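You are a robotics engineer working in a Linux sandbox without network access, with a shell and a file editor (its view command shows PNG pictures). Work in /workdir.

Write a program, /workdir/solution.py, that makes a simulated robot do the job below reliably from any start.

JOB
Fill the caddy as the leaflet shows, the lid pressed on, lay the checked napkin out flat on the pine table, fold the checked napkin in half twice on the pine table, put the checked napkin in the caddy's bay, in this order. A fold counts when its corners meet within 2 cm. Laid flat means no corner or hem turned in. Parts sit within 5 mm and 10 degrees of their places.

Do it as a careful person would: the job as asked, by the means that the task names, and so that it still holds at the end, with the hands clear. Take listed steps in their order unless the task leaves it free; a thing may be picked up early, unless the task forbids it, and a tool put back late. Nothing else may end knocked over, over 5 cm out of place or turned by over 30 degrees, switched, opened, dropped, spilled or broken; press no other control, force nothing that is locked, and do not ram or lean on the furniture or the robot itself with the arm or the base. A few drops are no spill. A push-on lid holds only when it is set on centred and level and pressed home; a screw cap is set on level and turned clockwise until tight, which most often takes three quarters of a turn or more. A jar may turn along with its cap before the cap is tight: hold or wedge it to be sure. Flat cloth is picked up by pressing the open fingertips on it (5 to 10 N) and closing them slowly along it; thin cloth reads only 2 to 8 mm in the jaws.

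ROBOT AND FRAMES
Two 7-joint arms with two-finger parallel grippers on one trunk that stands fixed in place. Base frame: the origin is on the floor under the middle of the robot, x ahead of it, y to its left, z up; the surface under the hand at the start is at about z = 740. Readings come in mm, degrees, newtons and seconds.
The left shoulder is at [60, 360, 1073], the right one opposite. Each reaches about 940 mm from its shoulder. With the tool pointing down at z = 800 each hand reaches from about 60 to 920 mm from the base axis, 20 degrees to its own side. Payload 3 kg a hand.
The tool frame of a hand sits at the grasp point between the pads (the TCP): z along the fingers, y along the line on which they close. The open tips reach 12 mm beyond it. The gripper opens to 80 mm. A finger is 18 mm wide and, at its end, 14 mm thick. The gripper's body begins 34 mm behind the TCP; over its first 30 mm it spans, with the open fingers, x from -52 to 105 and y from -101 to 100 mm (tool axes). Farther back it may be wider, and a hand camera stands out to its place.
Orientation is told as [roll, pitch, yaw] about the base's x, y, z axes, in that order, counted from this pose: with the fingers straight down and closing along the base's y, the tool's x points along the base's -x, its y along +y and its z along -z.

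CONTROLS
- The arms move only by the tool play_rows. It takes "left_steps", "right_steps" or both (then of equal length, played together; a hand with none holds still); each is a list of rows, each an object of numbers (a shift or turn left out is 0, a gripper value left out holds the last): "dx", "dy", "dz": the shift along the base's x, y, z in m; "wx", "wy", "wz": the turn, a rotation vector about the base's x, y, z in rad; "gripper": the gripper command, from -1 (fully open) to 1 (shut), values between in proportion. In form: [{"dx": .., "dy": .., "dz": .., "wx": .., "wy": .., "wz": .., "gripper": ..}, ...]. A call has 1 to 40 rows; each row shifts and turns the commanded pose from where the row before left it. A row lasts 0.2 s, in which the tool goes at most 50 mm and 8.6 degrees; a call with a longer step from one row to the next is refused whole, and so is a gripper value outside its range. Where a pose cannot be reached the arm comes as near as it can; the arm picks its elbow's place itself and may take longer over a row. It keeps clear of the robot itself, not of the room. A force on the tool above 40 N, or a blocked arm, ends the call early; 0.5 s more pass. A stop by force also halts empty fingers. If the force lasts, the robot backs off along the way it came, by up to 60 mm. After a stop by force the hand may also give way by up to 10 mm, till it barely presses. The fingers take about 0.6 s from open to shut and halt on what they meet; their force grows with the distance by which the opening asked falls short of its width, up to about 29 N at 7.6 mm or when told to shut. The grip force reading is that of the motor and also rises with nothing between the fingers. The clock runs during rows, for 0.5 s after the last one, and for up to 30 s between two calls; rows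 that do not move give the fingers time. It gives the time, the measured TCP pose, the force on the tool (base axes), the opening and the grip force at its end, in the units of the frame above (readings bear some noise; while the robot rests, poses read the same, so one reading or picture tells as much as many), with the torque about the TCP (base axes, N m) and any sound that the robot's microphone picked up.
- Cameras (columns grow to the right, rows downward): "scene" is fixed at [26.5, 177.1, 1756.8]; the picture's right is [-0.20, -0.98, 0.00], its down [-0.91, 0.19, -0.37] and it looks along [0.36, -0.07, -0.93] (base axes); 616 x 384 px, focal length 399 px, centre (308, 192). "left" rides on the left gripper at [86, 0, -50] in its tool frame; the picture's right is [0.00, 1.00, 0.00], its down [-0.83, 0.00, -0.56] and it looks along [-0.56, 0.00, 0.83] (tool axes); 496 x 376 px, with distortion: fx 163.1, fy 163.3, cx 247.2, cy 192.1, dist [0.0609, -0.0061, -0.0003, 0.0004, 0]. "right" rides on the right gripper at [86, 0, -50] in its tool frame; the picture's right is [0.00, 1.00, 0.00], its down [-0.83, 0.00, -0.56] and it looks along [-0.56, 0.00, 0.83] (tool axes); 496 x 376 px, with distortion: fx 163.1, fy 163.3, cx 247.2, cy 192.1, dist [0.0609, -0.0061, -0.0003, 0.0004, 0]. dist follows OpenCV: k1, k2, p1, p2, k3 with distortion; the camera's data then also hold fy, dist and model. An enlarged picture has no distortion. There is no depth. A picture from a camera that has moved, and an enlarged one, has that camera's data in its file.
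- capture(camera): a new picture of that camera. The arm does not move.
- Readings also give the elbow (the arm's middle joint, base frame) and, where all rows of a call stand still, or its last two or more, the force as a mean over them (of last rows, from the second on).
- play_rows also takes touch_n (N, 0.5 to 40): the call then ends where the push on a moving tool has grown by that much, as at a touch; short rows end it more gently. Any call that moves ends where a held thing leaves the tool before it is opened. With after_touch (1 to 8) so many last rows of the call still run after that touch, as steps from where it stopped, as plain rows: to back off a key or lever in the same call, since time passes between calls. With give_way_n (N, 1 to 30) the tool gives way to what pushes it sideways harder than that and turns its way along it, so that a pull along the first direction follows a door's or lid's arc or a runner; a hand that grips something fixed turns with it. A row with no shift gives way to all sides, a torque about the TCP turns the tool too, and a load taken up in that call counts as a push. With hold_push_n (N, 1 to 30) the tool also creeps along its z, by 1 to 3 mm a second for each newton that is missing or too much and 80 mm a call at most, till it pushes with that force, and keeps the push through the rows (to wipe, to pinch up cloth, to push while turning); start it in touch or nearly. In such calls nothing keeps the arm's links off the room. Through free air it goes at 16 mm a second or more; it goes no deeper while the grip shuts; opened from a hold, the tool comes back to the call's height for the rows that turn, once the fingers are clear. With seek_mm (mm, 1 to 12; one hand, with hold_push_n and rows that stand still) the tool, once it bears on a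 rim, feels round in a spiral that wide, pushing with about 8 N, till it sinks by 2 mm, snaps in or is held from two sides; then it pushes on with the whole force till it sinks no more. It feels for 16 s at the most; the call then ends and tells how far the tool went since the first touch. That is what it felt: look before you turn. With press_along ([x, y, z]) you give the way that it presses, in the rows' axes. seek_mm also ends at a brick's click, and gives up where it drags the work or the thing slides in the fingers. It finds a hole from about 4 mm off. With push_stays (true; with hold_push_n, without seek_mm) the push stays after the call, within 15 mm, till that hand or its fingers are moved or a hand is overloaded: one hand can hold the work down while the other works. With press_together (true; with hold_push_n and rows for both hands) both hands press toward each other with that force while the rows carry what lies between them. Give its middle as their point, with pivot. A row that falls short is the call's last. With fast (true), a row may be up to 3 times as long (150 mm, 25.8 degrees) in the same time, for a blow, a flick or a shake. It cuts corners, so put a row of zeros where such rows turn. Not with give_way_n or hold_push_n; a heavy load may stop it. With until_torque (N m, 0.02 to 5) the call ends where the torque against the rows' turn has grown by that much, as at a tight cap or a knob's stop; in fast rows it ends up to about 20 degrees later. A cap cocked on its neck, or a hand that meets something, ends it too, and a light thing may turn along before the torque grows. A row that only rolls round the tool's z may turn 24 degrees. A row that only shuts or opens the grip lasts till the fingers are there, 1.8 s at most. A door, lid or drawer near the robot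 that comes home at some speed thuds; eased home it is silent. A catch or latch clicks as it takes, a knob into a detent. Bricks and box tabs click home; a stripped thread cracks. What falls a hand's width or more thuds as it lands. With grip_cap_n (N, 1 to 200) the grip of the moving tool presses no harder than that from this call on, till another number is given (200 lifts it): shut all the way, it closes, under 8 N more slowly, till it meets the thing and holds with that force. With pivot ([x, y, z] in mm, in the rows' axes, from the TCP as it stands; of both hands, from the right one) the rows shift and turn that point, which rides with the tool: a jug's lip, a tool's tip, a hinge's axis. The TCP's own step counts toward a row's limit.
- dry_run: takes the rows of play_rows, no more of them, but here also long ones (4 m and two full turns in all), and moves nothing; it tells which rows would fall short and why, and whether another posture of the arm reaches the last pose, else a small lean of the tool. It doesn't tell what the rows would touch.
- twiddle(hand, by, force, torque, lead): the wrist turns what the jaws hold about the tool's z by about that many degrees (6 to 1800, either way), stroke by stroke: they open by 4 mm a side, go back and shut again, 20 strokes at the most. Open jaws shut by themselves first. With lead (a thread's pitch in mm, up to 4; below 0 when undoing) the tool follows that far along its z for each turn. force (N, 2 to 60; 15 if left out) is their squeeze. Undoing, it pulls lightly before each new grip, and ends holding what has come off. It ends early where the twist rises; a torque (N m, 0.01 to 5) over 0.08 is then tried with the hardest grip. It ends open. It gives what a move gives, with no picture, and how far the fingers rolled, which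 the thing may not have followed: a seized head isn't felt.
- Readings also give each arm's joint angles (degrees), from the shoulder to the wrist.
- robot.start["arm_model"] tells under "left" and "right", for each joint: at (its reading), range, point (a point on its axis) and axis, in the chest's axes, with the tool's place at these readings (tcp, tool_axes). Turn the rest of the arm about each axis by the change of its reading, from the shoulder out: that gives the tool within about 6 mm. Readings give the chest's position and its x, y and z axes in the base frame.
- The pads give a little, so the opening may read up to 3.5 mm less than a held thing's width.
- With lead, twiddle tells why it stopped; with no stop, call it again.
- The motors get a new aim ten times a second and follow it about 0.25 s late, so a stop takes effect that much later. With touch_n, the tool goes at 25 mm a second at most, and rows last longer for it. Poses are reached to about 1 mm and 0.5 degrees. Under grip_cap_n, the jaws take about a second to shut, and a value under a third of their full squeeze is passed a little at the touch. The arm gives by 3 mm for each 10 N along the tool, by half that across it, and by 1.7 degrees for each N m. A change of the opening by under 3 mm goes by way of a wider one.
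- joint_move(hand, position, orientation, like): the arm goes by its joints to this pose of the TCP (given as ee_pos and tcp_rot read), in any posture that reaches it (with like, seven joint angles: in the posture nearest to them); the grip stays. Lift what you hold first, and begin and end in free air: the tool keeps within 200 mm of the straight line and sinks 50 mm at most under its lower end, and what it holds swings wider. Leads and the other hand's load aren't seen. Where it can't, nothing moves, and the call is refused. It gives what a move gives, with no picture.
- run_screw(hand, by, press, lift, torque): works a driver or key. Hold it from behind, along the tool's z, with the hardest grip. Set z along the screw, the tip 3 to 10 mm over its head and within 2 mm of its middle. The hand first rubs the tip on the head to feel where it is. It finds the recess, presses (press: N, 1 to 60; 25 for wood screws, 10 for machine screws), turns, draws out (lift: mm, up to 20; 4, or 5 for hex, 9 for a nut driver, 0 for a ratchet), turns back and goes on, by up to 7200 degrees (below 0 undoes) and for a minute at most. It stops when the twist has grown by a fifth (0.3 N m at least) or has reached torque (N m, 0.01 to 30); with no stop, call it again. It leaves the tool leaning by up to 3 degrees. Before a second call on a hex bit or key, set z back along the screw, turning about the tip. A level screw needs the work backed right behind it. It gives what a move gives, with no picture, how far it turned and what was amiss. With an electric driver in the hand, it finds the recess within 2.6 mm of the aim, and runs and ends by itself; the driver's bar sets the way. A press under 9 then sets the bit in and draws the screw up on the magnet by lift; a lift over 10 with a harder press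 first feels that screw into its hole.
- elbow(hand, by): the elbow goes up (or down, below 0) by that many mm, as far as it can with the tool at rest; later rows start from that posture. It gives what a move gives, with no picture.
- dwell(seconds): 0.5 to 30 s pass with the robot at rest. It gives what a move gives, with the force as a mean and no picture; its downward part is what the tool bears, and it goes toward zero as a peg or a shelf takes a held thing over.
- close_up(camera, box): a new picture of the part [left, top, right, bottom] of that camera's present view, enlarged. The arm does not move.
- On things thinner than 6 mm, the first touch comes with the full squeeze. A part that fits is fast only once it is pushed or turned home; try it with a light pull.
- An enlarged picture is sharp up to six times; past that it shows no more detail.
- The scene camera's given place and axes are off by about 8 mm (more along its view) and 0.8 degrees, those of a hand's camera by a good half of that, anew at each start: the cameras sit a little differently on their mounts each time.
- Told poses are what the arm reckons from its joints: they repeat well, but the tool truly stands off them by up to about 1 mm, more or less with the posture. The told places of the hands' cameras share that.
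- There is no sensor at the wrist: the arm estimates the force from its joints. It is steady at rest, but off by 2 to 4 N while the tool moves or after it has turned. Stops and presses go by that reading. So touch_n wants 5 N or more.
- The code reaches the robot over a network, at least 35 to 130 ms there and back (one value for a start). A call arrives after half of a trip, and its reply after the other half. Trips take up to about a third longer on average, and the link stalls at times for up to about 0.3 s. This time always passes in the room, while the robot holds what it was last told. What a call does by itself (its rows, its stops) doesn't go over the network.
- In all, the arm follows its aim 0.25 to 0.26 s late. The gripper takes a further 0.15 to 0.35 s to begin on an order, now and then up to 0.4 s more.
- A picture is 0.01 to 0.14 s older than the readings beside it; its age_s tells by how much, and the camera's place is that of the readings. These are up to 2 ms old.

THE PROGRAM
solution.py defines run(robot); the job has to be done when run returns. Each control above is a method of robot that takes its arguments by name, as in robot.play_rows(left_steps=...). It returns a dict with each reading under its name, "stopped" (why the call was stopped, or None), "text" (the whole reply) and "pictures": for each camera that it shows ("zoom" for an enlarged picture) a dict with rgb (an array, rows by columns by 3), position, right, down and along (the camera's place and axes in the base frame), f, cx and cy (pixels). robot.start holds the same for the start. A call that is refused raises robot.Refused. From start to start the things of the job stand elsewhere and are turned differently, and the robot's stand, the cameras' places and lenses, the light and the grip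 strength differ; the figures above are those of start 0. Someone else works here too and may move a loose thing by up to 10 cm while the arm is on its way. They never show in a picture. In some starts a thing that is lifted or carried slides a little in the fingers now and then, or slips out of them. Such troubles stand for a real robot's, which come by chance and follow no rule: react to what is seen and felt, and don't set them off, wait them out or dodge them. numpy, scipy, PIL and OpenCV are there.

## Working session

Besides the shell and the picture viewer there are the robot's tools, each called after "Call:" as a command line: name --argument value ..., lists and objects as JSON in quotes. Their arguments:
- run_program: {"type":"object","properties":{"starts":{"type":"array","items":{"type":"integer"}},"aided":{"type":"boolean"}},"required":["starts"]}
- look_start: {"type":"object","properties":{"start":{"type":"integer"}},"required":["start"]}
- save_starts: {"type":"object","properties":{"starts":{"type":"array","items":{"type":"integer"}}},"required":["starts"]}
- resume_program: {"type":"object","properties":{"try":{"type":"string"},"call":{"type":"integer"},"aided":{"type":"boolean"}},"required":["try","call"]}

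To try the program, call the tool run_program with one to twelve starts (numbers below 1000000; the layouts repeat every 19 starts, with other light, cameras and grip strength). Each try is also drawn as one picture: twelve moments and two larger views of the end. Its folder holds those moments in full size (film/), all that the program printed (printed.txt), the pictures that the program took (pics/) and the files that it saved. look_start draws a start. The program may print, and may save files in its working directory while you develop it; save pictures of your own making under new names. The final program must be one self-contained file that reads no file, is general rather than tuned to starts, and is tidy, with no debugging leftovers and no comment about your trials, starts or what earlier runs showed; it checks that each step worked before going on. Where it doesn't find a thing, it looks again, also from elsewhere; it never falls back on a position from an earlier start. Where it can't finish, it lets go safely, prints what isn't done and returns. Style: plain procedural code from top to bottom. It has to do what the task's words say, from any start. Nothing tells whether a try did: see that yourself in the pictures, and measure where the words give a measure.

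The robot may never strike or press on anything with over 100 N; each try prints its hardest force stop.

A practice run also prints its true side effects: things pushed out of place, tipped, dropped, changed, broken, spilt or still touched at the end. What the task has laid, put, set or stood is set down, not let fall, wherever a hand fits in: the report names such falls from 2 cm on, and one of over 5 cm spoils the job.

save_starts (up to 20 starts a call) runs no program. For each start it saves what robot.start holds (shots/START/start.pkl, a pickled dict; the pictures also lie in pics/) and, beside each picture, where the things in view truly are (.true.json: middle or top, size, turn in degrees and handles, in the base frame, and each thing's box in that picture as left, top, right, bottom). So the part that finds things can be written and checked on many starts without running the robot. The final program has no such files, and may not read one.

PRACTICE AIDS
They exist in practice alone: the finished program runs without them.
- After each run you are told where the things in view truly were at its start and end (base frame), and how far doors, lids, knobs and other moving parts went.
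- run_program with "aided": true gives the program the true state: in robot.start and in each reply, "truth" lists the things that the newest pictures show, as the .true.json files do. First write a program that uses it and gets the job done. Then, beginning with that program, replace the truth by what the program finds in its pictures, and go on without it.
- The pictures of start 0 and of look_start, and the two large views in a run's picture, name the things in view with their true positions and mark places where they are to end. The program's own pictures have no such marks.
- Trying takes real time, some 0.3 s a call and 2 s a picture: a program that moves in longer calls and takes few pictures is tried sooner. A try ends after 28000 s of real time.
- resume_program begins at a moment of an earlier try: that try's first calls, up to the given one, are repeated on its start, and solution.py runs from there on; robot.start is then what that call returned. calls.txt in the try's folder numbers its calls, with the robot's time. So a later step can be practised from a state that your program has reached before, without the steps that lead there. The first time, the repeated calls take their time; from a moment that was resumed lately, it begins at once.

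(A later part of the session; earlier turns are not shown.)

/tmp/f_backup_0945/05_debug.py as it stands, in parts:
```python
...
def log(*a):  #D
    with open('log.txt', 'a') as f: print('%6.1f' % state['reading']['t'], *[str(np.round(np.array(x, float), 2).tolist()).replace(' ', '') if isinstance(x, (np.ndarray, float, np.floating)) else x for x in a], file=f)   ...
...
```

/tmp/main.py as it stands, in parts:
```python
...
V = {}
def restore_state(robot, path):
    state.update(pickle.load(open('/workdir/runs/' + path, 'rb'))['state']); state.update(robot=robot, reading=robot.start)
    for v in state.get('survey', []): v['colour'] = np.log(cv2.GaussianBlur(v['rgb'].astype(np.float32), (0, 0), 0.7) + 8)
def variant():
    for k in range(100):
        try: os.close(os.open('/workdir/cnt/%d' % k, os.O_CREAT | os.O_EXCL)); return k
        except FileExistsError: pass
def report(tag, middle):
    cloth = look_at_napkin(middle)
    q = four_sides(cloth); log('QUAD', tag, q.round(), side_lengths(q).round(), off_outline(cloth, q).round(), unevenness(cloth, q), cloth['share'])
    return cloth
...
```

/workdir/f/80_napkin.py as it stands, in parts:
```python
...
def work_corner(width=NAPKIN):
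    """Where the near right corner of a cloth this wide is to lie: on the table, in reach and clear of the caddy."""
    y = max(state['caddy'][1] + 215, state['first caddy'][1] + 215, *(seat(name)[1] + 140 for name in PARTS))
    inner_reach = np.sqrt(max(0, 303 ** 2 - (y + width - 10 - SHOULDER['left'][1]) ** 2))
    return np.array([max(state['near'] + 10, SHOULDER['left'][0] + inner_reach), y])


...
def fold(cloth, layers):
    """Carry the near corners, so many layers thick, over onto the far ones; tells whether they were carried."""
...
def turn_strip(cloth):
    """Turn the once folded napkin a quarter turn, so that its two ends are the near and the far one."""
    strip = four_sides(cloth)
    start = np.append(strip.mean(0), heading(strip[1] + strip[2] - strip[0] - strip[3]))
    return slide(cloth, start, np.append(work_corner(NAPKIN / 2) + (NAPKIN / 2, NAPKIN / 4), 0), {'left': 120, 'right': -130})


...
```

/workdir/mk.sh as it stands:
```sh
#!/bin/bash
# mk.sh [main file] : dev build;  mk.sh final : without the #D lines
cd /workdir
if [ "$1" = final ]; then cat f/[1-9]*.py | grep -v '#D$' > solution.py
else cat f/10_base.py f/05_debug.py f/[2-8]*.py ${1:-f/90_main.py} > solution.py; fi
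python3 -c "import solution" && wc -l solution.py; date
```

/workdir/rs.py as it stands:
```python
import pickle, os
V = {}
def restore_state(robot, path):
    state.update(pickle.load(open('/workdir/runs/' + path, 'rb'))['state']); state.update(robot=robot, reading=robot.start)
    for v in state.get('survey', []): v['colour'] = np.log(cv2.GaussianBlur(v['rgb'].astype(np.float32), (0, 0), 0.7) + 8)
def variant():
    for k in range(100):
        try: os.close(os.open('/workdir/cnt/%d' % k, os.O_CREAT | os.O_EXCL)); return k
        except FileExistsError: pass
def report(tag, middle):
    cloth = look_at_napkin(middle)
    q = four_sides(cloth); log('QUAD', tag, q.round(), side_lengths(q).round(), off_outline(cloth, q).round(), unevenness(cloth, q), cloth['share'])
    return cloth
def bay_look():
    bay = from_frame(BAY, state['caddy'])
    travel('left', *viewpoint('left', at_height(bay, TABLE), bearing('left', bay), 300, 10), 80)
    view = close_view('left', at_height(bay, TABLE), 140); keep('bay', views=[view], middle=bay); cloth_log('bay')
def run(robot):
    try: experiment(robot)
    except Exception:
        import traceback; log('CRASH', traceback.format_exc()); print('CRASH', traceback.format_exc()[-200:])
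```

```bash
cd /workdir && cat f/60_fill.py
```

```text
# ---------------------------------------------------------------- filling the caddy

PARTS = (*SHAKERS, 'pot', 'lid')
WELL_FLOOR = TABLE + 6
LID_OVERLAP = 8.0
GRIP_HEIGHT = dict.fromkeys(SHAKERS, 50.0) | {'pot': 37.0, 'lid': 27.0}
GRIP_WIDTH = dict.fromkeys(SHAKERS, 32.0) | {'pot': 42.0, 'lid': 15.0}


def wells_middle():
    return at_height(from_frame([WELLS['pot'][0], 0.0], state['caddy']), WELL_TOP)


def free_wells():
    return tuple(name for name in WELLS if name not in state['placed'])


def seat(name):
    """Where the part's base belongs."""
    if name == 'lid':
        return seat('pot') + (HEIGHT['pot'] - LID_OVERLAP) * UP
    return at_height(from_frame(WELLS[name][:2], state['caddy']), WELL_FLOOR)


def known_parts():
    return state['loose'] | {name: (seat(name), UP) for name in state['placed']}


def find_caddy(hand):
    """Look for the caddy from above, from one place after another."""
    for eye in ((460, -110, 1100), (460, 130, 1100), (460, -330, 1100), (640, -110, 1110)):
        turned = tool(0 if hand == 'right' else -40, 20 if eye[0] < 600 else 0)
        go(way_to(hand, eye - turned @ CAMERA_ON_TOOL, turned))
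        caddy, match = spot_caddy(wide_view(hand), free_wells())
        log('spot caddy', caddy, match)  #D
        if match > 0.38:
            state['caddy'] = caddy
            return
    raise GiveUp('the caddy was not found')


def calibrate(hand):
    """See the wells from three sides, and fit both the caddy's place and how the camera sits on its mount."""
    make_room_for(hand)
    sides = {'right': ((-55, 330, 22), (10, 170, 12), (95, 220, 25)), 'left': ((-45, 330, 32), (5, 220, 35), (55, 260, 40))}
    for attempt in range(3):
        if attempt or 'caddy' not in state:
            find_caddy(hand)
        middle, views = wells_middle(), []
        for swing, distance, slant in sides[hand]:
            go(way_to(hand, *viewpoint(hand, middle, bearing(hand, middle) + swing, distance, slant), 80))
            views.append(close_view(hand, middle, 125))
        guesses = [spot_caddy(view, free_wells(), state['caddy'])[0] for view in views]
        caddy, share = fit_caddy(views, guesses, free_wells(), calibrate=True)
        log('calibrated', hand, caddy, share, state['mount'][hand])  #D
        keep('cal', views=views)  #D
        if share > 0.4:
            state['caddy'], state['wood'][hand] = caddy, wood_colour(views, caddy)
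            return
        state['mount'][hand] = np.zeros(6)
    raise GiveUp(f'the {hand} camera could not be set right on the caddy')


def confirm_caddy(hand, guess):
    """Refine the caddy's place from where the hand is; tells whether it is about there."""
    view = close_view(hand, at_height(from_frame([WELLS['pot'][0], 0.0], guess), WELL_TOP), 130)
    caddy, share = fit_caddy([view], [guess], free_wells())
    log('confirm', caddy - state['caddy'], share)  #D
    keep('re', views=[view])  #D
    if share > 0.3:
        state['caddy'] = caddy
    return share > 0.3


def refind_caddy(hand):
    """Look at the caddy from above, and find it anew if it has been moved."""
    for swing in (0, 40, -40):
        middle = (at_height(state['caddy'], WELL_TOP) + wells_middle()) / 2
        go(way_to(hand, *viewpoint(hand, middle, bearing(hand, middle) + swing, 330, 22), clear=TABLE + 160))
        if confirm_caddy(hand, state['caddy']) or confirm_caddy(hand, spot_caddy(wide_view(hand), free_wells(), state['caddy'])[0]):
            return
    raise GiveUp('the caddy was not found again')


def survey(thorough, shun):
    """Find the parts that are not yet in the caddy, from a row of places, or two rows if thorough."""
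    hand, views = 'right', []
    make_room_for(hand)
    if thorough:
        refind_caddy(hand)
    middle = state['caddy'][:2]
    for reach_out, pitch in ((60, 5), (-160, 15))[not thorough:]:
        for side in sorted((-190, 0, 190), key=lambda side: side * (middle[1] - position(hand)[1])):
            eye = np.array([max(middle[0] + reach_out, 340), middle[1] + side, 1080])
            go(way_to(hand, eye - tool(0, pitch) @ CAMERA_ON_TOOL, tool(0, pitch), 80))
            views += [as_view(call('close_up', camera=hand, box=box)['pictures']['zoom'], hand)
                      for box in ([0, 20, 290, 240], [206, 20, 496, 240])]
    keep('survey', views=views)  #D
    state['survey'] = views
    state['loose'] = spot_parts(views, [name for name in PARTS if name not in state['placed']], middle,
                                [seat(name) for name in state['placed']] + shun)
    for name, pose in state['loose'].items(): log('survey', name, *pose)  #D


def is_part(views, name, base, axis, least, sunk=0.0):
    """Whether the views show this part at this pose, rather than nothing or another shaker."""
    scores = {other: part_scores(views, other, base[None], axis[None], 2.0, sunk)[0]
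              for other in (SHAKERS if name in SHAKERS else [name])}
    log('   is', name, np.array(list(scores.values())))  #D
    return scores[name] > max(least, max(scores.values()) - 0.1) and base[2] > TABLE - 5


def inspect(hand, name, base, axis):
    """Look at a part closely from two sides; gives the views and the part's pose."""
    middle, views = middle_of(name, base, axis), []
    facing, now = bearing(hand, middle), heading(orientation(hand)[:, 1]) - 90
    for swing in sorted((-40, 40), key=lambda swing: abs(wrap(facing + swing - now))):
        go(way_to(hand, *viewpoint(hand, middle, facing + swing, 215, 33), 80))
        views.append(close_view(hand, middle, 62))
    fits = part_candidates(views, name, floor_grid(middle[:2] - 48, middle[:2] + 49, 4.0))
    base, axis, _ = max(fits + [fit_part(views, name, base, axis, 5.0, 1.5)],
                        key=lambda fit: fit[2] - 0.003 * np.linalg.norm(middle_of(name, *fit[:2]) - middle))
    base, axis, _ = fit_part(views, name, base, axis, 2.5, 0.6)
    log('inspect', name, base, axis, _)  #D
    keep('insp', views=views, name=name, base=base, axis=axis)  #D
    return views, base, axis


def hand_points(gap):
    """Points on the fingers, and points under the gripper's body, in the tool's axes."""
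    fingers = [(x, side * (gap / 2 + out * (14 + (12 - z) / 4)), z)
               for x in (-9, 0, 9) for side in (-1, 1) for out in (0, 0.5, 1) for z in (12, 0, -12, -24)]
    body = [(x, y, z) for x in np.linspace(-52, 105, 12) for y in np.linspace(-101, 101, 15) for z in (-34, -64)]
    return np.array(fingers), np.array(body)


def clearance(points, ignore=()):
    """The least distance from these points to the table, the caddy and the parts."""
    local = to_frame(points, state['caddy'])
    wall = np.abs((np.abs(local - BAY) - 107.5).max(1)) - 3.5
    block = np.maximum((np.abs(local) - CADDY_HALF).max(1), local[:, 0] + 75)
    gaps = [points[:, 2] - TABLE, np.maximum(wall, points[:, 2] - TABLE - 30), np.maximum(block, points[:, 2] - WELL_TOP)]
    for name, (base, axis) in known_parts().items():
        if name not in ignore:
            rise = (points - base) @ axis
            away = np.linalg.norm(points - base - rise[:, None] * axis, axis=1)
            gaps.append(np.maximum(away - CYLINDER[name][0], np.abs(rise - HEIGHT[name] / 2) - HEIGHT[name] / 2))
    return np.min(gaps)


def cloth_under(points):
    """The share of these places that the survey shows covered by the napkin's red checks."""
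    layers = [(view, *sample(view, project(view, at_height(points, TABLE + 20)[None]))) for view in state['survey']]
    return min((likeness(colour, view['hand'])['red'].mean() for view, colour, inside in layers if inside.all()), default=0.0)


def grip_point(name, base, axis, turned):
    """Where the tool takes the part; one that lies is taken a little above its axis."""
    return base + GRIP_HEIGHT[name] * axis - turned[:, 2] * (4 if axis[2] < 0.6 else 0)


def holds_for(hand, name, base, axis, lean=None):
    """Clear ways to hold the part at this pose, the easiest first: (cost, place, orientation).

    The lean is the angle between the tool and the part's axis, about the line on which the fingers close;
    it is given for a part that is already held."""
    leans = [lean] if lean is not None else (75, 70, 80) if axis[2] < 0.6 else (0, 10, -10, 20, -20)
    along_axis = Rotation.align_vectors([axis], [UP])[0].as_matrix()
    fingers, body = hand_points(GRIP_WIDTH[name] + (22 if lean is None else 10))
    holds = []
    for angle in leans:
        for yaw in range(0, 360, 5 if axis[2] < 0.6 else 10):
            turned = along_axis @ tool(yaw, angle)
            place = grip_point(name, base, axis, turned)
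            spots = place + np.concatenate([fingers, body]) @ turned.T
            room = clearance(spots, {name})
            if room > 1 and turned[2, 2] < -0.15:
                ease = abs(wrap(heading(turned[:, 1]) - 90 - bearing(hand, place)))
                holds.append((2 * reach_strain(hand, place, turned) + 1.5 * abs(angle - leans[0]) + 0.1 * ease
                              + 4 * max(0, 12 - room) + 60 * cloth_under(spots[:len(fingers)]), place, turned))
    return sorted((hold for hold in holds if hold[0] < 200), key=lambda hold: hold[0])


def reachable_hold(hand, holds):
    for cost, place, turned in holds[:40]:
        if in_reach(way_to(hand, place + 70 * UP, turned) + [{hand: (place - 4 * UP,)}]):
            log('   hold', hand, cost, turned[:, 2])  #D
            return turned
    return None


def hands_for(name):
    """The hands that have a clear hold on the part: the right one first, unless the left has it clearly easier."""
    holds = {hand: holds_for(hand, name, *state['loose'][name]) for hand in HANDS}
    return sorted((hand for hand in HANDS if holds[hand]), key=lambda hand: holds[hand][0][0] + 20 * (hand == 'left'))


def grips(hand, name):
    return abs(opening(hand) - GRIP_WIDTH[name] + 0.5) < 4


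def pick_part(hand, name):
    """Take the part from where it was seen; tells whether the hand holds it."""
    make_room_for(hand)
    views, base, axis = inspect(hand, name, *state['loose'].pop(name))
    turned = reachable_hold(hand, holds_for(hand, name, base, axis)) if is_part(views, name, base, axis, 0.45) else None
    if turned is None:
        return False
    gap, back = GRIP_WIDTH[name] + 22, -turned[:, 2]
    if not travel(hand, grip_point(name, base, axis, turned) + 48 * back, turned, 80):
        return False
    views.append(close_view(hand, middle_of(name, base, axis), 50))
    keep('fin', views=views, name=name, base=base, axis=axis)  #D
    log('   still', part_scores(views[-1:], name, base[None], axis[None], 2.5)[0])  #D
    if part_scores(views[-1:], name, base[None], axis[None], 2.5)[0] < 0.35:
        return False
    base, axis, _ = fit_pose(views, name, base, axis, 1.5, 0.0 if axis[2] > 0.9999 else 2.0, 0.6)
    log('final', name, base, axis, _)  #D
    state['near'] = min(state['near'], middle_of(name, base, axis)[0])
    place = grip_point(name, base, axis, turned)
    go([{hand: (None, None, gap)}, {hand: (place + 28 * back, turned)}], step=12)
    move(hand, place, turned, touch_n=8)
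    if np.linalg.norm(position(hand) - place) < 6:
        set_gap([hand], 0)
        if grips(hand, name):
            state['held'] = ((base - position(hand)) @ orientation(hand) * [1, 0, 1], unit(axis @ orientation(hand) * [1, 0, 1]))
            return True
        set_gap([hand], gap)
    move(hand, position(hand) + 60 * back, step=20)
    return False


def check_grip(hand, name):
    """See whether the held part has slid in the fingers, and if so note where it is now."""
    place, turned = position(hand), orientation(hand)
    base, axis = state['held']
    view = close_view(hand, place + turned @ middle_of(name, base, axis), 55)
    view.update(told=((view['told'][0] - place) @ turned, view['told'][1] @ turned), floor=-np.inf)
    before = part_scores([view], name, base[None], axis[None], 1.5)[0]
    base, axis, score = fit_pose([view], name, base, axis, np.array([2.0, 0.3, 5.0]), np.array([0.0, 4.0, 0.0]), 0.8)
    log('grip', name, before, score, base - state['held'][0], axis - state['held'][1])  #D
    keep('held', views=[view], name=name)  #D
    if score > before + 0.08 and np.linalg.norm(base - state['held'][0]) > 4:
        state['held'] = (base, axis)


def carry_height(name, start, end):
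    """How high the held part's base must be to pass over all that lies between two places."""
    way = np.linspace(start[:2], end[:2], 30)
    tops = [base[2] + HEIGHT[other] for other, (base, _) in known_parts().items()
            if np.linalg.norm(way - base[:2], axis=1).min() < 65]
    return max(tops + [TABLE + 30]) + 12


def carry(hand, name, target):
    """Bring the held part, upright, over the target; gives the tool's orientation there, or None."""
    lean = np.degrees(np.arctan2(state['held'][1][0], -state['held'][1][2]))
    turned = reachable_hold(hand, holds_for(hand, name, target, UP, lean)) if grips(hand, name) else None
    if turned is None:
        return None
    slant = max(abs(lean), np.degrees(np.arccos(min(1.0, -orientation(hand)[2, 2]))))
    height = carry_height(name, position(hand), target) + GRIP_HEIGHT[name] + 1.2 * max(0, slant - 15)
    arrived = (move(hand, at_height(position(hand), max(height, position(hand)[2])), step=20)
               and go(way_to(hand, at_height(target - turned @ state['held'][0], height), turned, clear=height), step=30))
    return turned if arrived and grips(hand, name) else None


def lower_part(hand, name, target, turned, depth):
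    """Lower the held part onto the target, which lies this deep in its hole; tells whether it got there."""
    place = target - turned @ state['held'][0]
    move(hand, place + (depth + 14) * UP, turned, step=20)
    move(hand, place + (depth + 13) * UP, turned)
    move(hand, place - 8 * UP, turned, touch_n=7)
    if depth and grips(hand, name) and position(hand)[2] > place[2] + 3.5 and 'snap' not in state['reading']['text']:
        call('play_rows', **{hand + '_steps': [row()] * 5}, press_along=[0, 0, -1], seek_mm=4, hold_push_n=25 if name == 'lid' else 10)
    log('lowered', name, position(hand) - place)  #D
    if grips(hand, name) and position(hand)[2] < place[2] + (6 if depth > LID_OVERLAP else 14):
        return True
    move(hand, position(hand) + 30 * UP, step=15)
    return False


def let_go(hand, name):
    set_gap([hand], GRIP_WIDTH[name] + 10)
    clear = position(hand) - 45 * orientation(hand)[:, 2]
    go([{hand: (clear,)}, {hand: (clear + 25 * UP, None, 80)}], step=20)


def seat_part(hand, name):
    """Carry the held part to its seat, set it in and let go; tells whether that was done."""
    for _ in range(3):
        turned = carry(hand, name, seat(name))
        if turned is None:
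            return False
        if not confirm_caddy(hand, state['caddy']):
            refind_caddy(hand)
            continue
        if name != 'lid':
            check_grip(hand, name)
        if lower_part(hand, name, seat(name), turned, LID_OVERLAP if name == 'lid' else WELL_TOP - WELL_FLOOR):
            let_go(hand, name)
            return True
    return False


def stand_aside(hand, name):
    """Stand the held part in the bay or beside the caddy, from where it can be taken afresh."""
    spots = [at_height(from_frame(BAY + (10, side), state['caddy']), WELL_FLOOR) for side in (0, 60, -60)]
    spots += [at_height(state['caddy'][:2] + way, TABLE) for way in ((0, -220), (200, 0))]
    for spot in spots:
        if all(np.linalg.norm((base - spot)[:2]) > 55 for base, _ in known_parts().values()):
            turned = carry(hand, name, spot)
            if turned is not None and lower_part(hand, name, spot, turned, 0):
                state['loose'][name] = (spot, UP)
                return let_go(hand, name)
    if grips(hand, name):
        raise GiveUp(f'no place was found for the {name}')


def press_lid(hand):
    """Press on the knob with shut fingers; tells whether the lid then stands as low as when it is home."""
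    home = seat('lid') + (HEIGHT['lid'] + 12) * UP
    turned = reachable_hold(hand, holds_for(hand, 'lid', seat('lid'), UP))
    if turned is None or not go([{hand: (home + 30 * UP, turned, 0)}, {hand: (home + 18 * UP,)}], step=20):
        return False
    if not move(hand, home - 6 * UP, touch_n=6) or state['reading']['stopped']:
        call('play_rows', **{hand + '_steps': [row()] * 8}, press_along=[0, 0, -1], hold_push_n=25)
    height = position(hand)[2] - home[2]
    log('lid height', height)  #D
    go([{hand: (home + 40 * UP,)}, {hand: (home + 70 * UP, None, 80)}], step=20)
    return abs(height) < 3.5


def sits_right(hand, name):
    """Whether the part is seen upright in its well, from where the hand is or else from two sides."""
    sunk = WELL_TOP - WELL_FLOOR
    return (is_part([close_view(hand, seat(name) + 0.7 * HEIGHT[name] * UP, 50)], name, seat(name), UP, 0.45, sunk)
            or is_part(inspect(hand, name, seat(name), UP)[0], name, seat(name), UP, 0.4, sunk))


def clear_round(name):
    """Move the nearest other loose part out of the gripper's way."""
    others = [other for other in state['loose'] if other != name and hands_for(other)]
    if others:
        other = min(others, key=lambda other: np.linalg.norm(state['loose'][other][0] - grip_point(name, *state['loose'][name], FINGERS_DOWN)))
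        hand = hands_for(other)[0]
        if pick_part(hand, other):
            stand_aside(hand, other)


def fill_caddy():
    state['near'] = state['caddy'][0] - 190
    for name in PARTS:
        shun = []
        for attempt in range(8):
            if name not in state['loose']:
                survey(attempt > 1, shun if attempt % 2 == 0 else [])
            last_seen = middle_of(name, *state['loose'].setdefault(name, (seat(name), UP)))
            hands = hands_for(name)
            if not hands:
                clear_round(name)
                continue
            hand = hands[attempt // 3 % len(hands)]
            if not pick_part(hand, name):
                shun = [last_seen]
            elif not seat_part(hand, name):
                stand_aside(hand, name)
            elif press_lid(hand) if name == 'lid' else sits_right(hand, name):
                state['placed'].append(name)
                break
        else:
            raise GiveUp(f'the {name} is not in its place in the caddy')
```

```bash
cd /workdir && cat f/40_caddy_vis.py f/50_parts_vis.py
```

```text
# ---------------------------------------------------------------- finding the caddy

# In the caddy's own axes: the first runs from the wells to the bay, the second along the row of wells.
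CADDY_HALF = np.array([147.0, 111.0])
WELL_TOP = TABLE + 22
BAY = np.array([36.0, 0.0])
WELLS = {'salt': (-111.0, -79.0, 17.2), 'pepper': (-111.0, -28.0, 17.2), 'chili': (-111.0, 23.0, 17.2),
         'pot': (-111.0, 76.0, 22.2)}


def from_frame(points, frame):
    """From the axes of something that lies at frame = (x, y, turn) to the base frame."""
    return frame[:2] + np.asarray(points, float) @ np.array([toward(frame[2]), toward(frame[2] + 90)])


def to_frame(points, frame):
    return (np.asarray(points, float)[..., :2] - frame[:2]) @ np.array([toward(frame[2]), toward(frame[2] + 90)]).T


def well_block_outline(wells):
    """Points on the top edges of the block of wells and on the rims of these wells, with their normals."""
    outline = [((-CADDY_HALF[0], t), (-1, 0)) for t in range(-104, 105, 5)]
    outline += [((t, side * CADDY_HALF[1]), (0, side)) for side in (-1, 1) for t in range(-142, -84, 4)]
    outline += [(WELLS[name][:2] + WELLS[name][2] * toward(angle), toward(angle))
                for name in wells for angle in range(0, 360, 12)]
    return np.array(outline, float).transpose(1, 0, 2)


def spot_caddy(view, wells, near=None):
    """The caddy's rough place (x, y, turn) by its red-brown wood and these empty wells, and how well they match."""
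    cell = 4.0
    middle = np.array([550.0, camera_pose(view)[0][1]]) if near is None else near[:2]
    half = 550 if near is None else 300
    grid = floor_grid(middle - half, middle + half, cell)
    colour, inside = sample(view, project(view, at_height(grid, WELL_TOP)))
    red, yellow = tints(colour)
    brown = red - yellow - np.percentile((red - yellow)[inside], 30)
    brown = np.where(inside, np.clip(brown / 0.1 - 1.8, -1, 1) * (brown < 0.7), 0).astype(np.float32)
    light = colour[..., 0]
    dark = np.where(inside, np.clip((cv2.blur(light, (15, 15)) - light) / 0.25, -1, 1), 0).astype(np.float32)
    patch = floor_grid((-192, -192), (193, 193), cell)
    best = (None, -1.0)
    for angle in np.arange(0, 360, 3) if near is None else near[2] + np.arange(-30, 31, 2):
        local = to_frame(patch, np.array([0.0, 0.0, angle]))
        edge = (np.abs(local) - CADDY_HALF).max(-1)
        shapes = [(brown, edge, 14, 1 / 4)]
        shapes += [(dark, np.linalg.norm(local - WELLS[name][:2], axis=-1) - WELLS[name][2], 8, 1 / 16) for name in wells]
        score = 0
        for image, outside, band, weight in shapes:
            inner, outer = outside < 0, (outside > 0) & (outside < band)
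            template = (inner / inner.sum() - outer / outer.sum()).astype(np.float32)
            score = score + weight * cv2.filter2D(image, -1, template, borderType=cv2.BORDER_CONSTANT)
        cell_at = np.unravel_index(np.argmax(score), score.shape)
        if score[cell_at] > best[1]:
            best = (np.append(grid[cell_at], angle), score[cell_at])
    return best


def fit_caddy(views, guesses, wells=tuple(WELLS), calibrate=False):
    """Refine the caddy's place on its edges, from a guess for each view; with calibrate, the cameras' mounts too.

    Also gives the least share of the outline that any view shows where it should be."""
    points, normals = well_block_outline(wells)
    hands = sorted({view['hand'] for view in views}) if calibrate else []

    def misfits(x, found):
        mounts = dict(state['mount'], **dict(zip(hands, x[3:].reshape(-1, 6))))
        seen = [to_frame(on_plane(view, pixels, WELL_TOP, mounts[view['hand']]), x) for view, (pixels, _) in zip(views, found)]
        return [((there - points) * normals).sum(1)[clear] for there, (_, clear) in zip(seen, found)]

    def cost(x, found):
        return np.concatenate(misfits(x, found) + [(x[3:].reshape(-1, 6) / [4, 4, 4, 0.4, 0.4, 0.4]).ravel()])

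    x = np.concatenate([guesses[0]] + [state['mount'][hand] for hand in hands])
    for reach in (7, 5, 3, 2):
        found = []
        for view, guess in zip(views, guesses):
            pixels, step = find_edges(view, at_height(from_frame(points, guess), WELL_TOP),
                                      at_height(from_frame(normals, guess) - guess[:2], 0.0), reach, (1.0, 1.5, 1.5))
            found.append((pixels, step > 0.08))
        if min(clear.sum() for _, clear in found) < 20:
            return x[:3], 0.0
        x = least_squares(cost, x, args=(found,), loss='soft_l1' if reach > 5 else 'cauchy', f_scale=reach / 4, max_nfev=20).x
        state['mount'].update(zip(hands, x[3:].reshape(-1, 6)))
        guesses = [x[:3]] * len(views)
    return x[:3], min(np.sum(np.abs(misfit) < 1.0) for misfit in misfits(x, found)) / len(points)


def wood_colour(views, caddy):
    """The table's colour, from a strip round the caddy."""
    strip = floor_grid(-CADDY_HALF - 45, CADDY_HALF + 45, 6.0).reshape(1, -1, 2)
    strip = at_height(from_frame(strip[:, (np.abs(strip[0]) - CADDY_HALF).max(1) > 15], caddy), TABLE)
    colour = np.concatenate([values[inside] for values, inside in (sample(view, project(view, strip)) for view in views)])
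    red, yellow = np.median(tints(colour), 1)
    return np.median(colour[:, 1]) + np.array([red, 0, -yellow])


# ---------------------------------------------------------------- finding the parts

# A part's pose is the middle of its base and its axis. Its shape is a cylinder (radius, lower end, upper end), its
# whole height, and a ring that shows on top (radius, height): the cap's dome, the butter, the knob.
SHAKERS = ('salt', 'pepper', 'chili')
CYLINDER = dict.fromkeys(SHAKERS, (15.9, 2.0, 61.0)) | {'pot': (21.0, 1.5, 41.7), 'lid': (24.4, 0.8, 11.0)}
HEIGHT = dict.fromkeys(SHAKERS, 64.0) | {'pot': 42.0, 'lid': 27.0}
RING = dict.fromkeys(SHAKERS, (15.9, 60.5)) | {'pot': (18.0, 41.0), 'lid': (8.0, 25.0)}
BOARD = 12.0


def dot(a, b):
    return (a * b).sum(-1, keepdims=True)


def part_outline(name, base, axis, eye, sunk=0.0):
    """For each pose, as the eye sees it: the outline and the top ring with their ways outward, and the flank."""
    radius, low, high = CYLINDER[name]
    low = max(low, sunk)
    base, axis = base[:, None], axis[:, None]
    rise = dot(eye - base, axis)
    near = eye - base - rise * axis
    away = np.sqrt(dot(near, near)) + 1e-6
    near = near / away
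    side = np.cross(axis, near)
    graze = np.arccos(np.minimum(radius / away, 1))
    share = np.linspace(-0.95, 0.95, 20)[:, None]

    def spoke(angle):
        return np.cos(angle) * near + np.sin(angle) * side

    points, outward = [], []
    for height, sign in ((low, -1), (high, 1)):
        arc = spoke(np.where(sign * (rise - height) > 0, np.pi + share * (np.pi - graze), share * graze))
        points += [base + height * axis + radius * arc,
                   base + (low + (share + 1) / 2 * (high - low)) * axis + radius * spoke(sign * graze)]
        outward += [arc + sign * axis, spoke(sign * graze + 0 * share)]
    points.append(base + RING[name][1] * axis + RING[name][0] * spoke(np.pi * share))
    outward.append(spoke(np.pi * share) - np.cos(np.pi * share) * axis)
    flank = base + radius * spoke(0.6 * graze * share) + (low + np.resize([0.15, 0.35, 0.55], (20, 1)) * (high - low)) * axis
    return np.stack(points, 1), np.stack(outward, 1), flank


def part_likeness(name, view, colour):
    like = likeness(colour, view['hand'])
    if name in SHAKERS:
        return np.maximum(like['grey'], like['red']) if name == 'chili' else like['grey']
    return np.maximum(like['yellow'], np.maximum(0.6 * like['pale'], 0.8 * like['glare']))


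def part_scores(views, name, base, axis, margin, sunk=0.0):
    """How well each pose of the part agrees with the views, from 0 to 1: its edges, its top and its flank's colour."""
    shape, seen, colour, weight = np.zeros((4, len(base)))
    for view in views:
        eye = camera_pose(view)[0]
        points, outward, flank = part_outline(name, base, axis, eye, sunk)
        pixels = project(view, points)
        inner, inside = sample(view, project(view, points - margin * outward))
        if not inside.any():
            continue
        outer, _ = sample(view, project(view, points + margin * outward))
        length = np.linalg.norm(np.gradient(pixels, axis=2), axis=-1) + 1e-6
        length[:, :4] *= 0.65 / length[:, :4].sum((1, 2), keepdims=True)
        length[:, 4] *= 0.35 / length[:, 4].sum(1, keepdims=True)
        length *= inside
        share = length.sum((1, 2))
        difference = np.stack([(inner - outer).mean(-1), *(2 * tint for tint in tints(inner - outer))], -1)
        step = np.tanh(np.linalg.norm(difference, axis=-1) / 0.35)
        contrast = part_likeness(name, view, inner) - part_likeness(name, view, outer)
        crown = (base + RING[name][1] * axis)[:, None]
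        crown = crown + (points[:, 4] - crown) * np.resize([0.3, 0.75, 0.55], (20, 1)) + axis[:, None]
        top = likeness(sample(view, project(view, crown))[0], view['hand'])
        body = sample(view, project(view, flank))[0]
        like = likeness(body, view['hand'])
        if name in SHAKERS:
            contrast[:, 4] = part_likeness('salt', view, inner[:, 4]) - part_likeness('salt', view, outer[:, 4])
            beside = sample(view, project(view, points[:, :4] + 8 * outward[:, :4]))[0]
            light = ramp(body[..., 1].mean(1) - np.median(beside[..., 1], (1, 2)), -0.6, -0.2)
            red = like['red'].mean(1)
            top = top['grey'].mean(1) ** 2
            own = red if name == 'chili' else (1 - red) ** 3 * (light if name == 'salt' else 1 - light)
        else:
            contrast[:, 4] = step[:, 4]
            top = np.maximum(top['pale' if name == 'pot' else 'yellow'], 0.9 * top['glare']).mean(1)
            own = part_likeness(name, view, body).mean(1)
        aslant = share ** 4 * ramp(dot(eye - base, axis)[:, 0] / np.linalg.norm(eye - base, axis=1), 0.97, 0.88)
        shape += (length * (0.55 * step + 0.45 * contrast)).sum((1, 2)) * (0.4 + 0.6 * top)
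        seen, colour, weight = seen + share, colour + aslant * own, weight + aslant
    lowest = base[:, 2] + np.minimum(0, HEIGHT[name] * axis[:, 2]) - CYLINDER[name][0] * np.linalg.norm(axis[:, :2], axis=1)
    possible = ramp(lowest - views[0].get('floor', TABLE), -35, -3)
    return possible * shape / np.maximum(seen, min(len(views), 1.5)) * (0.4 + 0.6 * (colour + 0.07) / (weight + 0.1))


def fit_pose(views, name, base, axis, spread, lean, finest, sunk=0.0):
    """The best pose near the given one, by a search that narrows round its best tries; and its score."""
    random = np.random.default_rng(1)
    mean, scatter = np.zeros(6), np.diag(np.append(spread * np.ones(3), np.radians(lean) * np.ones(3)) ** 2)
    for margin in np.geomspace(max(0.7 * np.max(spread), finest), finest, 11):
        tries = random.multivariate_normal(mean, scatter, 110)
        axes = axis + np.cross(tries[:, 3:], axis)
        axes /= np.sqrt(dot(axes, axes))
        bases = base + CYLINDER[name][2] * 0.7 * (axis - axes) + tries[:, :3]
        best = np.argsort(-part_scores(views, name, bases, axes, margin, sunk))[:15]
        scatter = 0.35 * scatter + 0.65 * (tries[best] - mean).T @ (tries[best] - mean) / len(best)
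        mean = tries[best].mean(0)
    base, axis = bases[best].mean(0), unit(axes[best].mean(0))
    return base, axis, part_scores(views, name, base[None], axis[None], max(finest, 1.5), sunk)[0]


def fit_part(views, name, base, axis, spread, finest):
    """Like fit_pose, but a part counts as upright unless a leaning pose fits clearly better."""
    free = fit_pose(views, name, base, axis, spread, 2 * spread, finest)
    if min(axis[2], free[1][2]) < 0.7:
        return free
    level = fit_pose(views, name, base + 0.7 * CYLINDER[name][2] * (axis - UP), UP, spread, 0.0, finest)
    return free if free[1][2] < np.cos(np.radians(9)) and free[2] > level[2] + 0.02 else level


def part_candidates(views, name, grid):
    """The likeliest few poses of the part on this map, standing or lying, with their scores."""
    radius, _, high = CYLINDER[name]

    def peaks(z, kinds, count):
        layers = [sample(view, project(view, at_height(grid, z))) for view in views]
        likes = [(likeness(colour, view['hand']), inside) for view, (colour, inside) in zip(views, layers)]
        spots = []
        for kind in kinds:
            like = sum(like[kind] * inside for like, inside in likes) / np.maximum(sum(inside for _, inside in likes), 1)
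            solid = cv2.blur(like, (5, 5) if name in SHAKERS else (9, 9)) ** 2 - 0.6 * cv2.blur(like, (19, 19))
            best = (solid == cv2.dilate(solid, np.ones((3, 3)))) & (solid > 0.08)
            spots.append(grid[best][np.argsort(-solid[best])[:count // len(kinds)]])
        return (np.concatenate(spots)[:, None] + floor_grid((-4, -4), (5, 5), 4.0).reshape(-1, 2)).reshape(-1, 2)

    tops = {'pot': ('pale', 'yellow'), 'lid': ('yellow',)}.get(name, ('grey',))
    seeds = [(at_height(peaks(z + high, tops, 20), z), UP) for z in TABLE + np.array([0, BOARD, 2 * BOARD])]
    if name != 'lid':
        flanks = {'pot': ('yellow',), 'chili': ('red', 'grey')}.get(name, ('grey',))
        spots = at_height(peaks(TABLE + radius + 4, flanks, 16), TABLE + radius + 4)
        seeds += [(spots[::2] - along * high * axis, axis) for along in (0.35, 0.7)
                  for axis in at_height(toward(np.arange(0, 360, 30)).T, 0.0)]
    bases = np.concatenate([base for base, _ in seeds])
    axes = np.concatenate([np.broadcast_to(axis, base.shape) for base, axis in seeds])
    scores = part_scores(views, name, bases, axes, 4.0) * (0.8 + 0.2 * axes[:, 2]) if len(bases) else np.zeros(1)
    fits = []
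    while len(fits) < 4 and scores.max() > max([0.15] + [0.55 * fit[2] for fit in fits]):
        best = np.argmax(scores)
        fits.append(fit_part(views, name, bases[best], axes[best], 5.0, 1.5))
        scores[(np.linalg.norm(bases - bases[best], axis=1) < 30) & (axes @ axes[best] > 0.5)] = 0
    return fits


def middle_of(name, base, axis):
    return base + axis * HEIGHT[name] / 2


def spot_parts(views, names, around, taken):
    """Poses of the named parts, each place going to the part that fits it best."""
    grid = floor_grid((225, around[1] - 480), around[:2] + [280, 480], 4.0)
    fits = [(score, name, base, axis) for name in names for base, axis, score in part_candidates(views, name, grid)]
    found, taken = {}, list(taken)
    for score, name, base, axis in sorted(fits, key=lambda fit: -fit[0]):
        middle = middle_of(name, base, axis)
        log('   cand', name, base, axis, score)  #D
        if score > 0.3 and name not in found and all(np.linalg.norm((middle - place)[:2]) > 26 for place in taken):
            found[name] = (base, axis)
            taken.append(middle)
    return found
```

```bash
cd /workdir && cat > x6.py <<'E'
def experiment(robot):
    global PRESS_HEIGHT
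    restore_state(robot, '020_start58/k11_look.pkl')
    k = variant()
    V.update(zip(('toe', 'bite2', 'creep', 'depth'), [(2, 26, 1, 750), (4, 26, 1, 750), (2, 40, 1, 750), (4, 36, .5, 749.5), (2, 18, 1, 749.5), (7, 26, 1, 751)][k]))
    log('FILLED', k, str(V)[1:-1]); work = work_corner()
    cloth = report('fold1', work + [240, 160])
    log(turn_strip(cloth)); cloth = report('turned', work + [140, 100])
    PRESS_HEIGHT = V['depth']
    log(fold(cloth, 2)); cloth = report('fold2', work + [200, 90])
E
rm -f cnt/*; cat rs.py x6.py > /tmp/main.py; ./mk.sh /tmp/main.py; nproc; free -g | head -2
```

```text
1484 solution.py
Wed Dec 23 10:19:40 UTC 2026
2
               total        used        free      shared  buff/cache   available
Mem:               3           0           3           0           0           3
```

Call:
resume_program --try "020_start58" --call 75 --aided true

```text
start 58: the program ran to its end; ended at 214 s after 53 calls; force stops 7, the hardest at 40 N; side effects: caddy chili on the floor; picture: runs/022_start58/film.png
truly, at the start (base frame, mm): supper caddy middle [545.0, -141.0, 755.0], turned -90.0 degrees; chili shaker middle [321.0, 58.0, 772.0], turned 103.0 degrees; salt shaker middle [382.0, -105.0, 784.0], turned 91.0 degrees; pepper shaker middle [314.0, -112.0, 772.0], turned -141.0 degrees; butter pot middle [313.0, -287.0, 766.0], turned 72.0 degrees; butter pot lid middle [403.0, -339.0, 753.0], turned -16.0 degrees; checked napkin middle [534.0, 210.0, 755.0], its own corners [[571.0, 241.0, 741.0], [617.0, 161.0, 756.0], [542.0, 89.0, 741.0], [450.0, 322.0, 741.0]], 33% lying open; pine table top [695.0, 150.0, 740.0], turned 90.0 degrees; caddy's bay top [545.0, -105.0, 746.0], turned 90.0 degrees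; shaker board middle [369.0, -111.0, 746.0], turned -92.0 degrees
truly, at the end (base frame, mm): supper caddy middle [545.0, -141.0, 755.0], turned -90.0 degrees; chili shaker middle [296.0, 73.0, 32.0], turned -170.0 degrees; salt shaker middle [383.0, -106.0, 784.0], turned 91.0 degrees; pepper shaker middle [314.0, -112.0, 772.0], turned -141.0 degrees; butter pot middle [313.0, -287.0, 766.0], turned 71.0 degrees; butter pot lid middle [403.0, -339.0, 753.0], turned -16.0 degrees; checked napkin middle [488.0, 151.0, 743.0], its own corners [[641.0, 74.0, 748.0], [341.0, 70.0, 741.0], [344.0, 74.0, 754.0], [643.0, 78.0, 746.0]], 48% lying open; pine table top [695.0, 150.0, 740.0], turned 90.0 degrees; caddy's bay top [545.0, -105.0, 746.0], turned 90.0 degrees; shaker board middle [370.0, -111.0, 746.0], turned -92.0 degrees; caddy leaflet middle [917.0, 128.0, 873.0], turned -91.0 degrees
```

Call:
resume_program --try "020_start58" --call 75 --aided true

```text
start 58: the program ran to its end; ended at 213 s after 56 calls; force stops 9, the hardest at 40 N; side effects: caddy chili on the floor; picture: runs/023_start58/film.png
truly, at the start (base frame, mm): supper caddy middle [545.0, -141.0, 755.0], turned -90.0 degrees; chili shaker middle [321.0, 58.0, 772.0], turned 103.0 degrees; salt shaker middle [382.0, -105.0, 784.0], turned 91.0 degrees; pepper shaker middle [314.0, -112.0, 772.0], turned -141.0 degrees; butter pot middle [313.0, -287.0, 766.0], turned 72.0 degrees; butter pot lid middle [403.0, -339.0, 753.0], turned -16.0 degrees; checked napkin middle [534.0, 210.0, 755.0], its own corners [[571.0, 241.0, 741.0], [617.0, 161.0, 756.0], [542.0, 89.0, 741.0], [450.0, 322.0, 741.0]], 33% lying open; pine table top [695.0, 150.0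, 740.0], turned 90.0 degrees; caddy's bay top [545.0, -105.0, 746.0], turned 90.0 degrees; shaker board middle [369.0, -111.0, 746.0], turned -92.0 degrees
truly, at the end (base frame, mm): supper caddy middle [545.0, -141.0, 755.0], turned -90.0 degrees; chili shaker middle [296.0, 73.0, 32.0], turned -170.0 degrees; salt shaker middle [383.0, -106.0, 784.0], turned 91.0 degrees; pepper shaker middle [314.0, -112.0, 772.0], turned -141.0 degrees; butter pot middle [313.0, -287.0, 766.0], turned 71.0 degrees; butter pot lid middle [403.0, -339.0, 753.0], turned -16.0 degrees; checked napkin middle [568.0, 153.0, 744.0], its own corners [[639.0, 71.0, 745.0], [504.0, 189.0, 755.0], [649.0, 79.0, 741.0], [639.0, 73.0, 745.0]], 26% lying open; pine table top [695.0, 150.0, 740.0], turned 90.0 degrees; caddy's bay top [545.0, -105.0, 746.0], turned 90.0 degrees; caddy leaflet middle [917.0, 128.0, 873.0], turned -91.0 degrees
```

Call:
resume_program --try "020_start58" --call 75 --aided true

```text
start 58: the program ran to its end; ended at 216 s after 53 calls; force stops 3, the hardest at 41 N; side effects: caddy chili on the floor; picture: runs/024_start58/film.png
truly, at the start (base frame, mm): supper caddy middle [545.0, -141.0, 755.0], turned -90.0 degrees; chili shaker middle [321.0, 58.0, 772.0], turned 103.0 degrees; salt shaker middle [382.0, -105.0, 784.0], turned 91.0 degrees; pepper shaker middle [314.0, -112.0, 772.0], turned -141.0 degrees; butter pot middle [313.0, -287.0, 766.0], turned 72.0 degrees; butter pot lid middle [403.0, -339.0, 753.0], turned -16.0 degrees; checked napkin middle [534.0, 210.0, 755.0], its own corners [[571.0, 241.0, 741.0], [617.0, 161.0, 756.0], [542.0, 89.0, 741.0], [450.0, 322.0, 741.0]], 33% lying open; pine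 table top [695.0, 150.0, 740.0], turned 90.0 degrees; caddy's bay top [545.0, -105.0, 746.0], turned 90.0 degrees; shaker board middle [369.0, -111.0, 746.0], turned -92.0 degrees
truly, at the end (base frame, mm): supper caddy middle [545.0, -141.0, 755.0], turned -90.0 degrees; chili shaker middle [296.0, 73.0, 32.0], turned -170.0 degrees; salt shaker middle [383.0, -106.0, 784.0], turned 91.0 degrees; pepper shaker middle [314.0, -112.0, 772.0], turned -141.0 degrees; butter pot middle [313.0, -287.0, 766.0], turned 71.0 degrees; butter pot lid middle [403.0, -339.0, 753.0], turned -16.0 degrees; checked napkin middle [566.0, 147.0, 744.0], its own corners [[636.0, 68.0, 746.0], [617.0, 68.0, 758.0], [646.0, 87.0, 742.0], [639.0, 72.0, 745.0]], 25% lying open; pine table top [695.0, 150.0, 740.0], turned 90.0 degrees; caddy's bay top [545.0, -105.0, 746.0], turned 90.0 degrees; caddy leaflet middle [917.0, 128.0, 873.0], turned -91.0 degrees
```

Call:
resume_program --try "020_start58" --call 75 --aided true

```text
start 58: the program ran to its end; ended at 216 s after 58 calls; force stops 11, the hardest at 40 N; side effects: caddy chili on the floor; picture: runs/025_start58/film.png
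truly, at the start (base frame, mm): supper caddy middle [545.0, -141.0, 755.0], turned -90.0 degrees; chili shaker middle [321.0, 58.0, 772.0], turned 103.0 degrees; salt shaker middle [382.0, -105.0, 784.0], turned 91.0 degrees; pepper shaker middle [314.0, -112.0, 772.0], turned -141.0 degrees; butter pot middle [313.0, -287.0, 766.0], turned 72.0 degrees; butter pot lid middle [403.0, -339.0, 753.0], turned -16.0 degrees; checked napkin middle [534.0, 210.0, 755.0], its own corners [[571.0, 241.0, 741.0], [617.0, 161.0, 756.0], [542.0, 89.0, 741.0], [450.0, 322.0, 741.0]], 33% lying open; pine table top [695.0, 150.0, 740.0], turned 90.0 degrees; caddy's bay top [545.0, -105.0, 746.0], turned 90.0 degrees; shaker board middle [369.0, -111.0, 746.0], turned -92.0 degrees
truly, at the end (base frame, mm): supper caddy middle [545.0, -141.0, 755.0], turned -90.0 degrees; chili shaker middle [296.0, 73.0, 32.0], turned -170.0 degrees; salt shaker middle [383.0, -106.0, 784.0], turned 91.0 degrees; pepper shaker middle [314.0, -112.0, 772.0], turned -141.0 degrees; butter pot middle [313.0, -287.0, 766.0], turned 71.0 degrees; butter pot lid middle [403.0, -339.0, 753.0], turned -16.0 degrees; checked napkin middle [564.0, 144.0, 744.0], its own corners [[626.0, 64.0, 747.0], [624.0, 71.0, 759.0], [651.0, 90.0, 741.0], [625.0, 64.0, 748.0]], 26% lying open; pine table top [695.0, 150.0, 740.0], turned 90.0 degrees; caddy's bay top [545.0, -105.0, 746.0], turned 90.0 degrees; caddy leaflet middle [917.0, 128.0, 873.0], turned -91.0 degrees
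```

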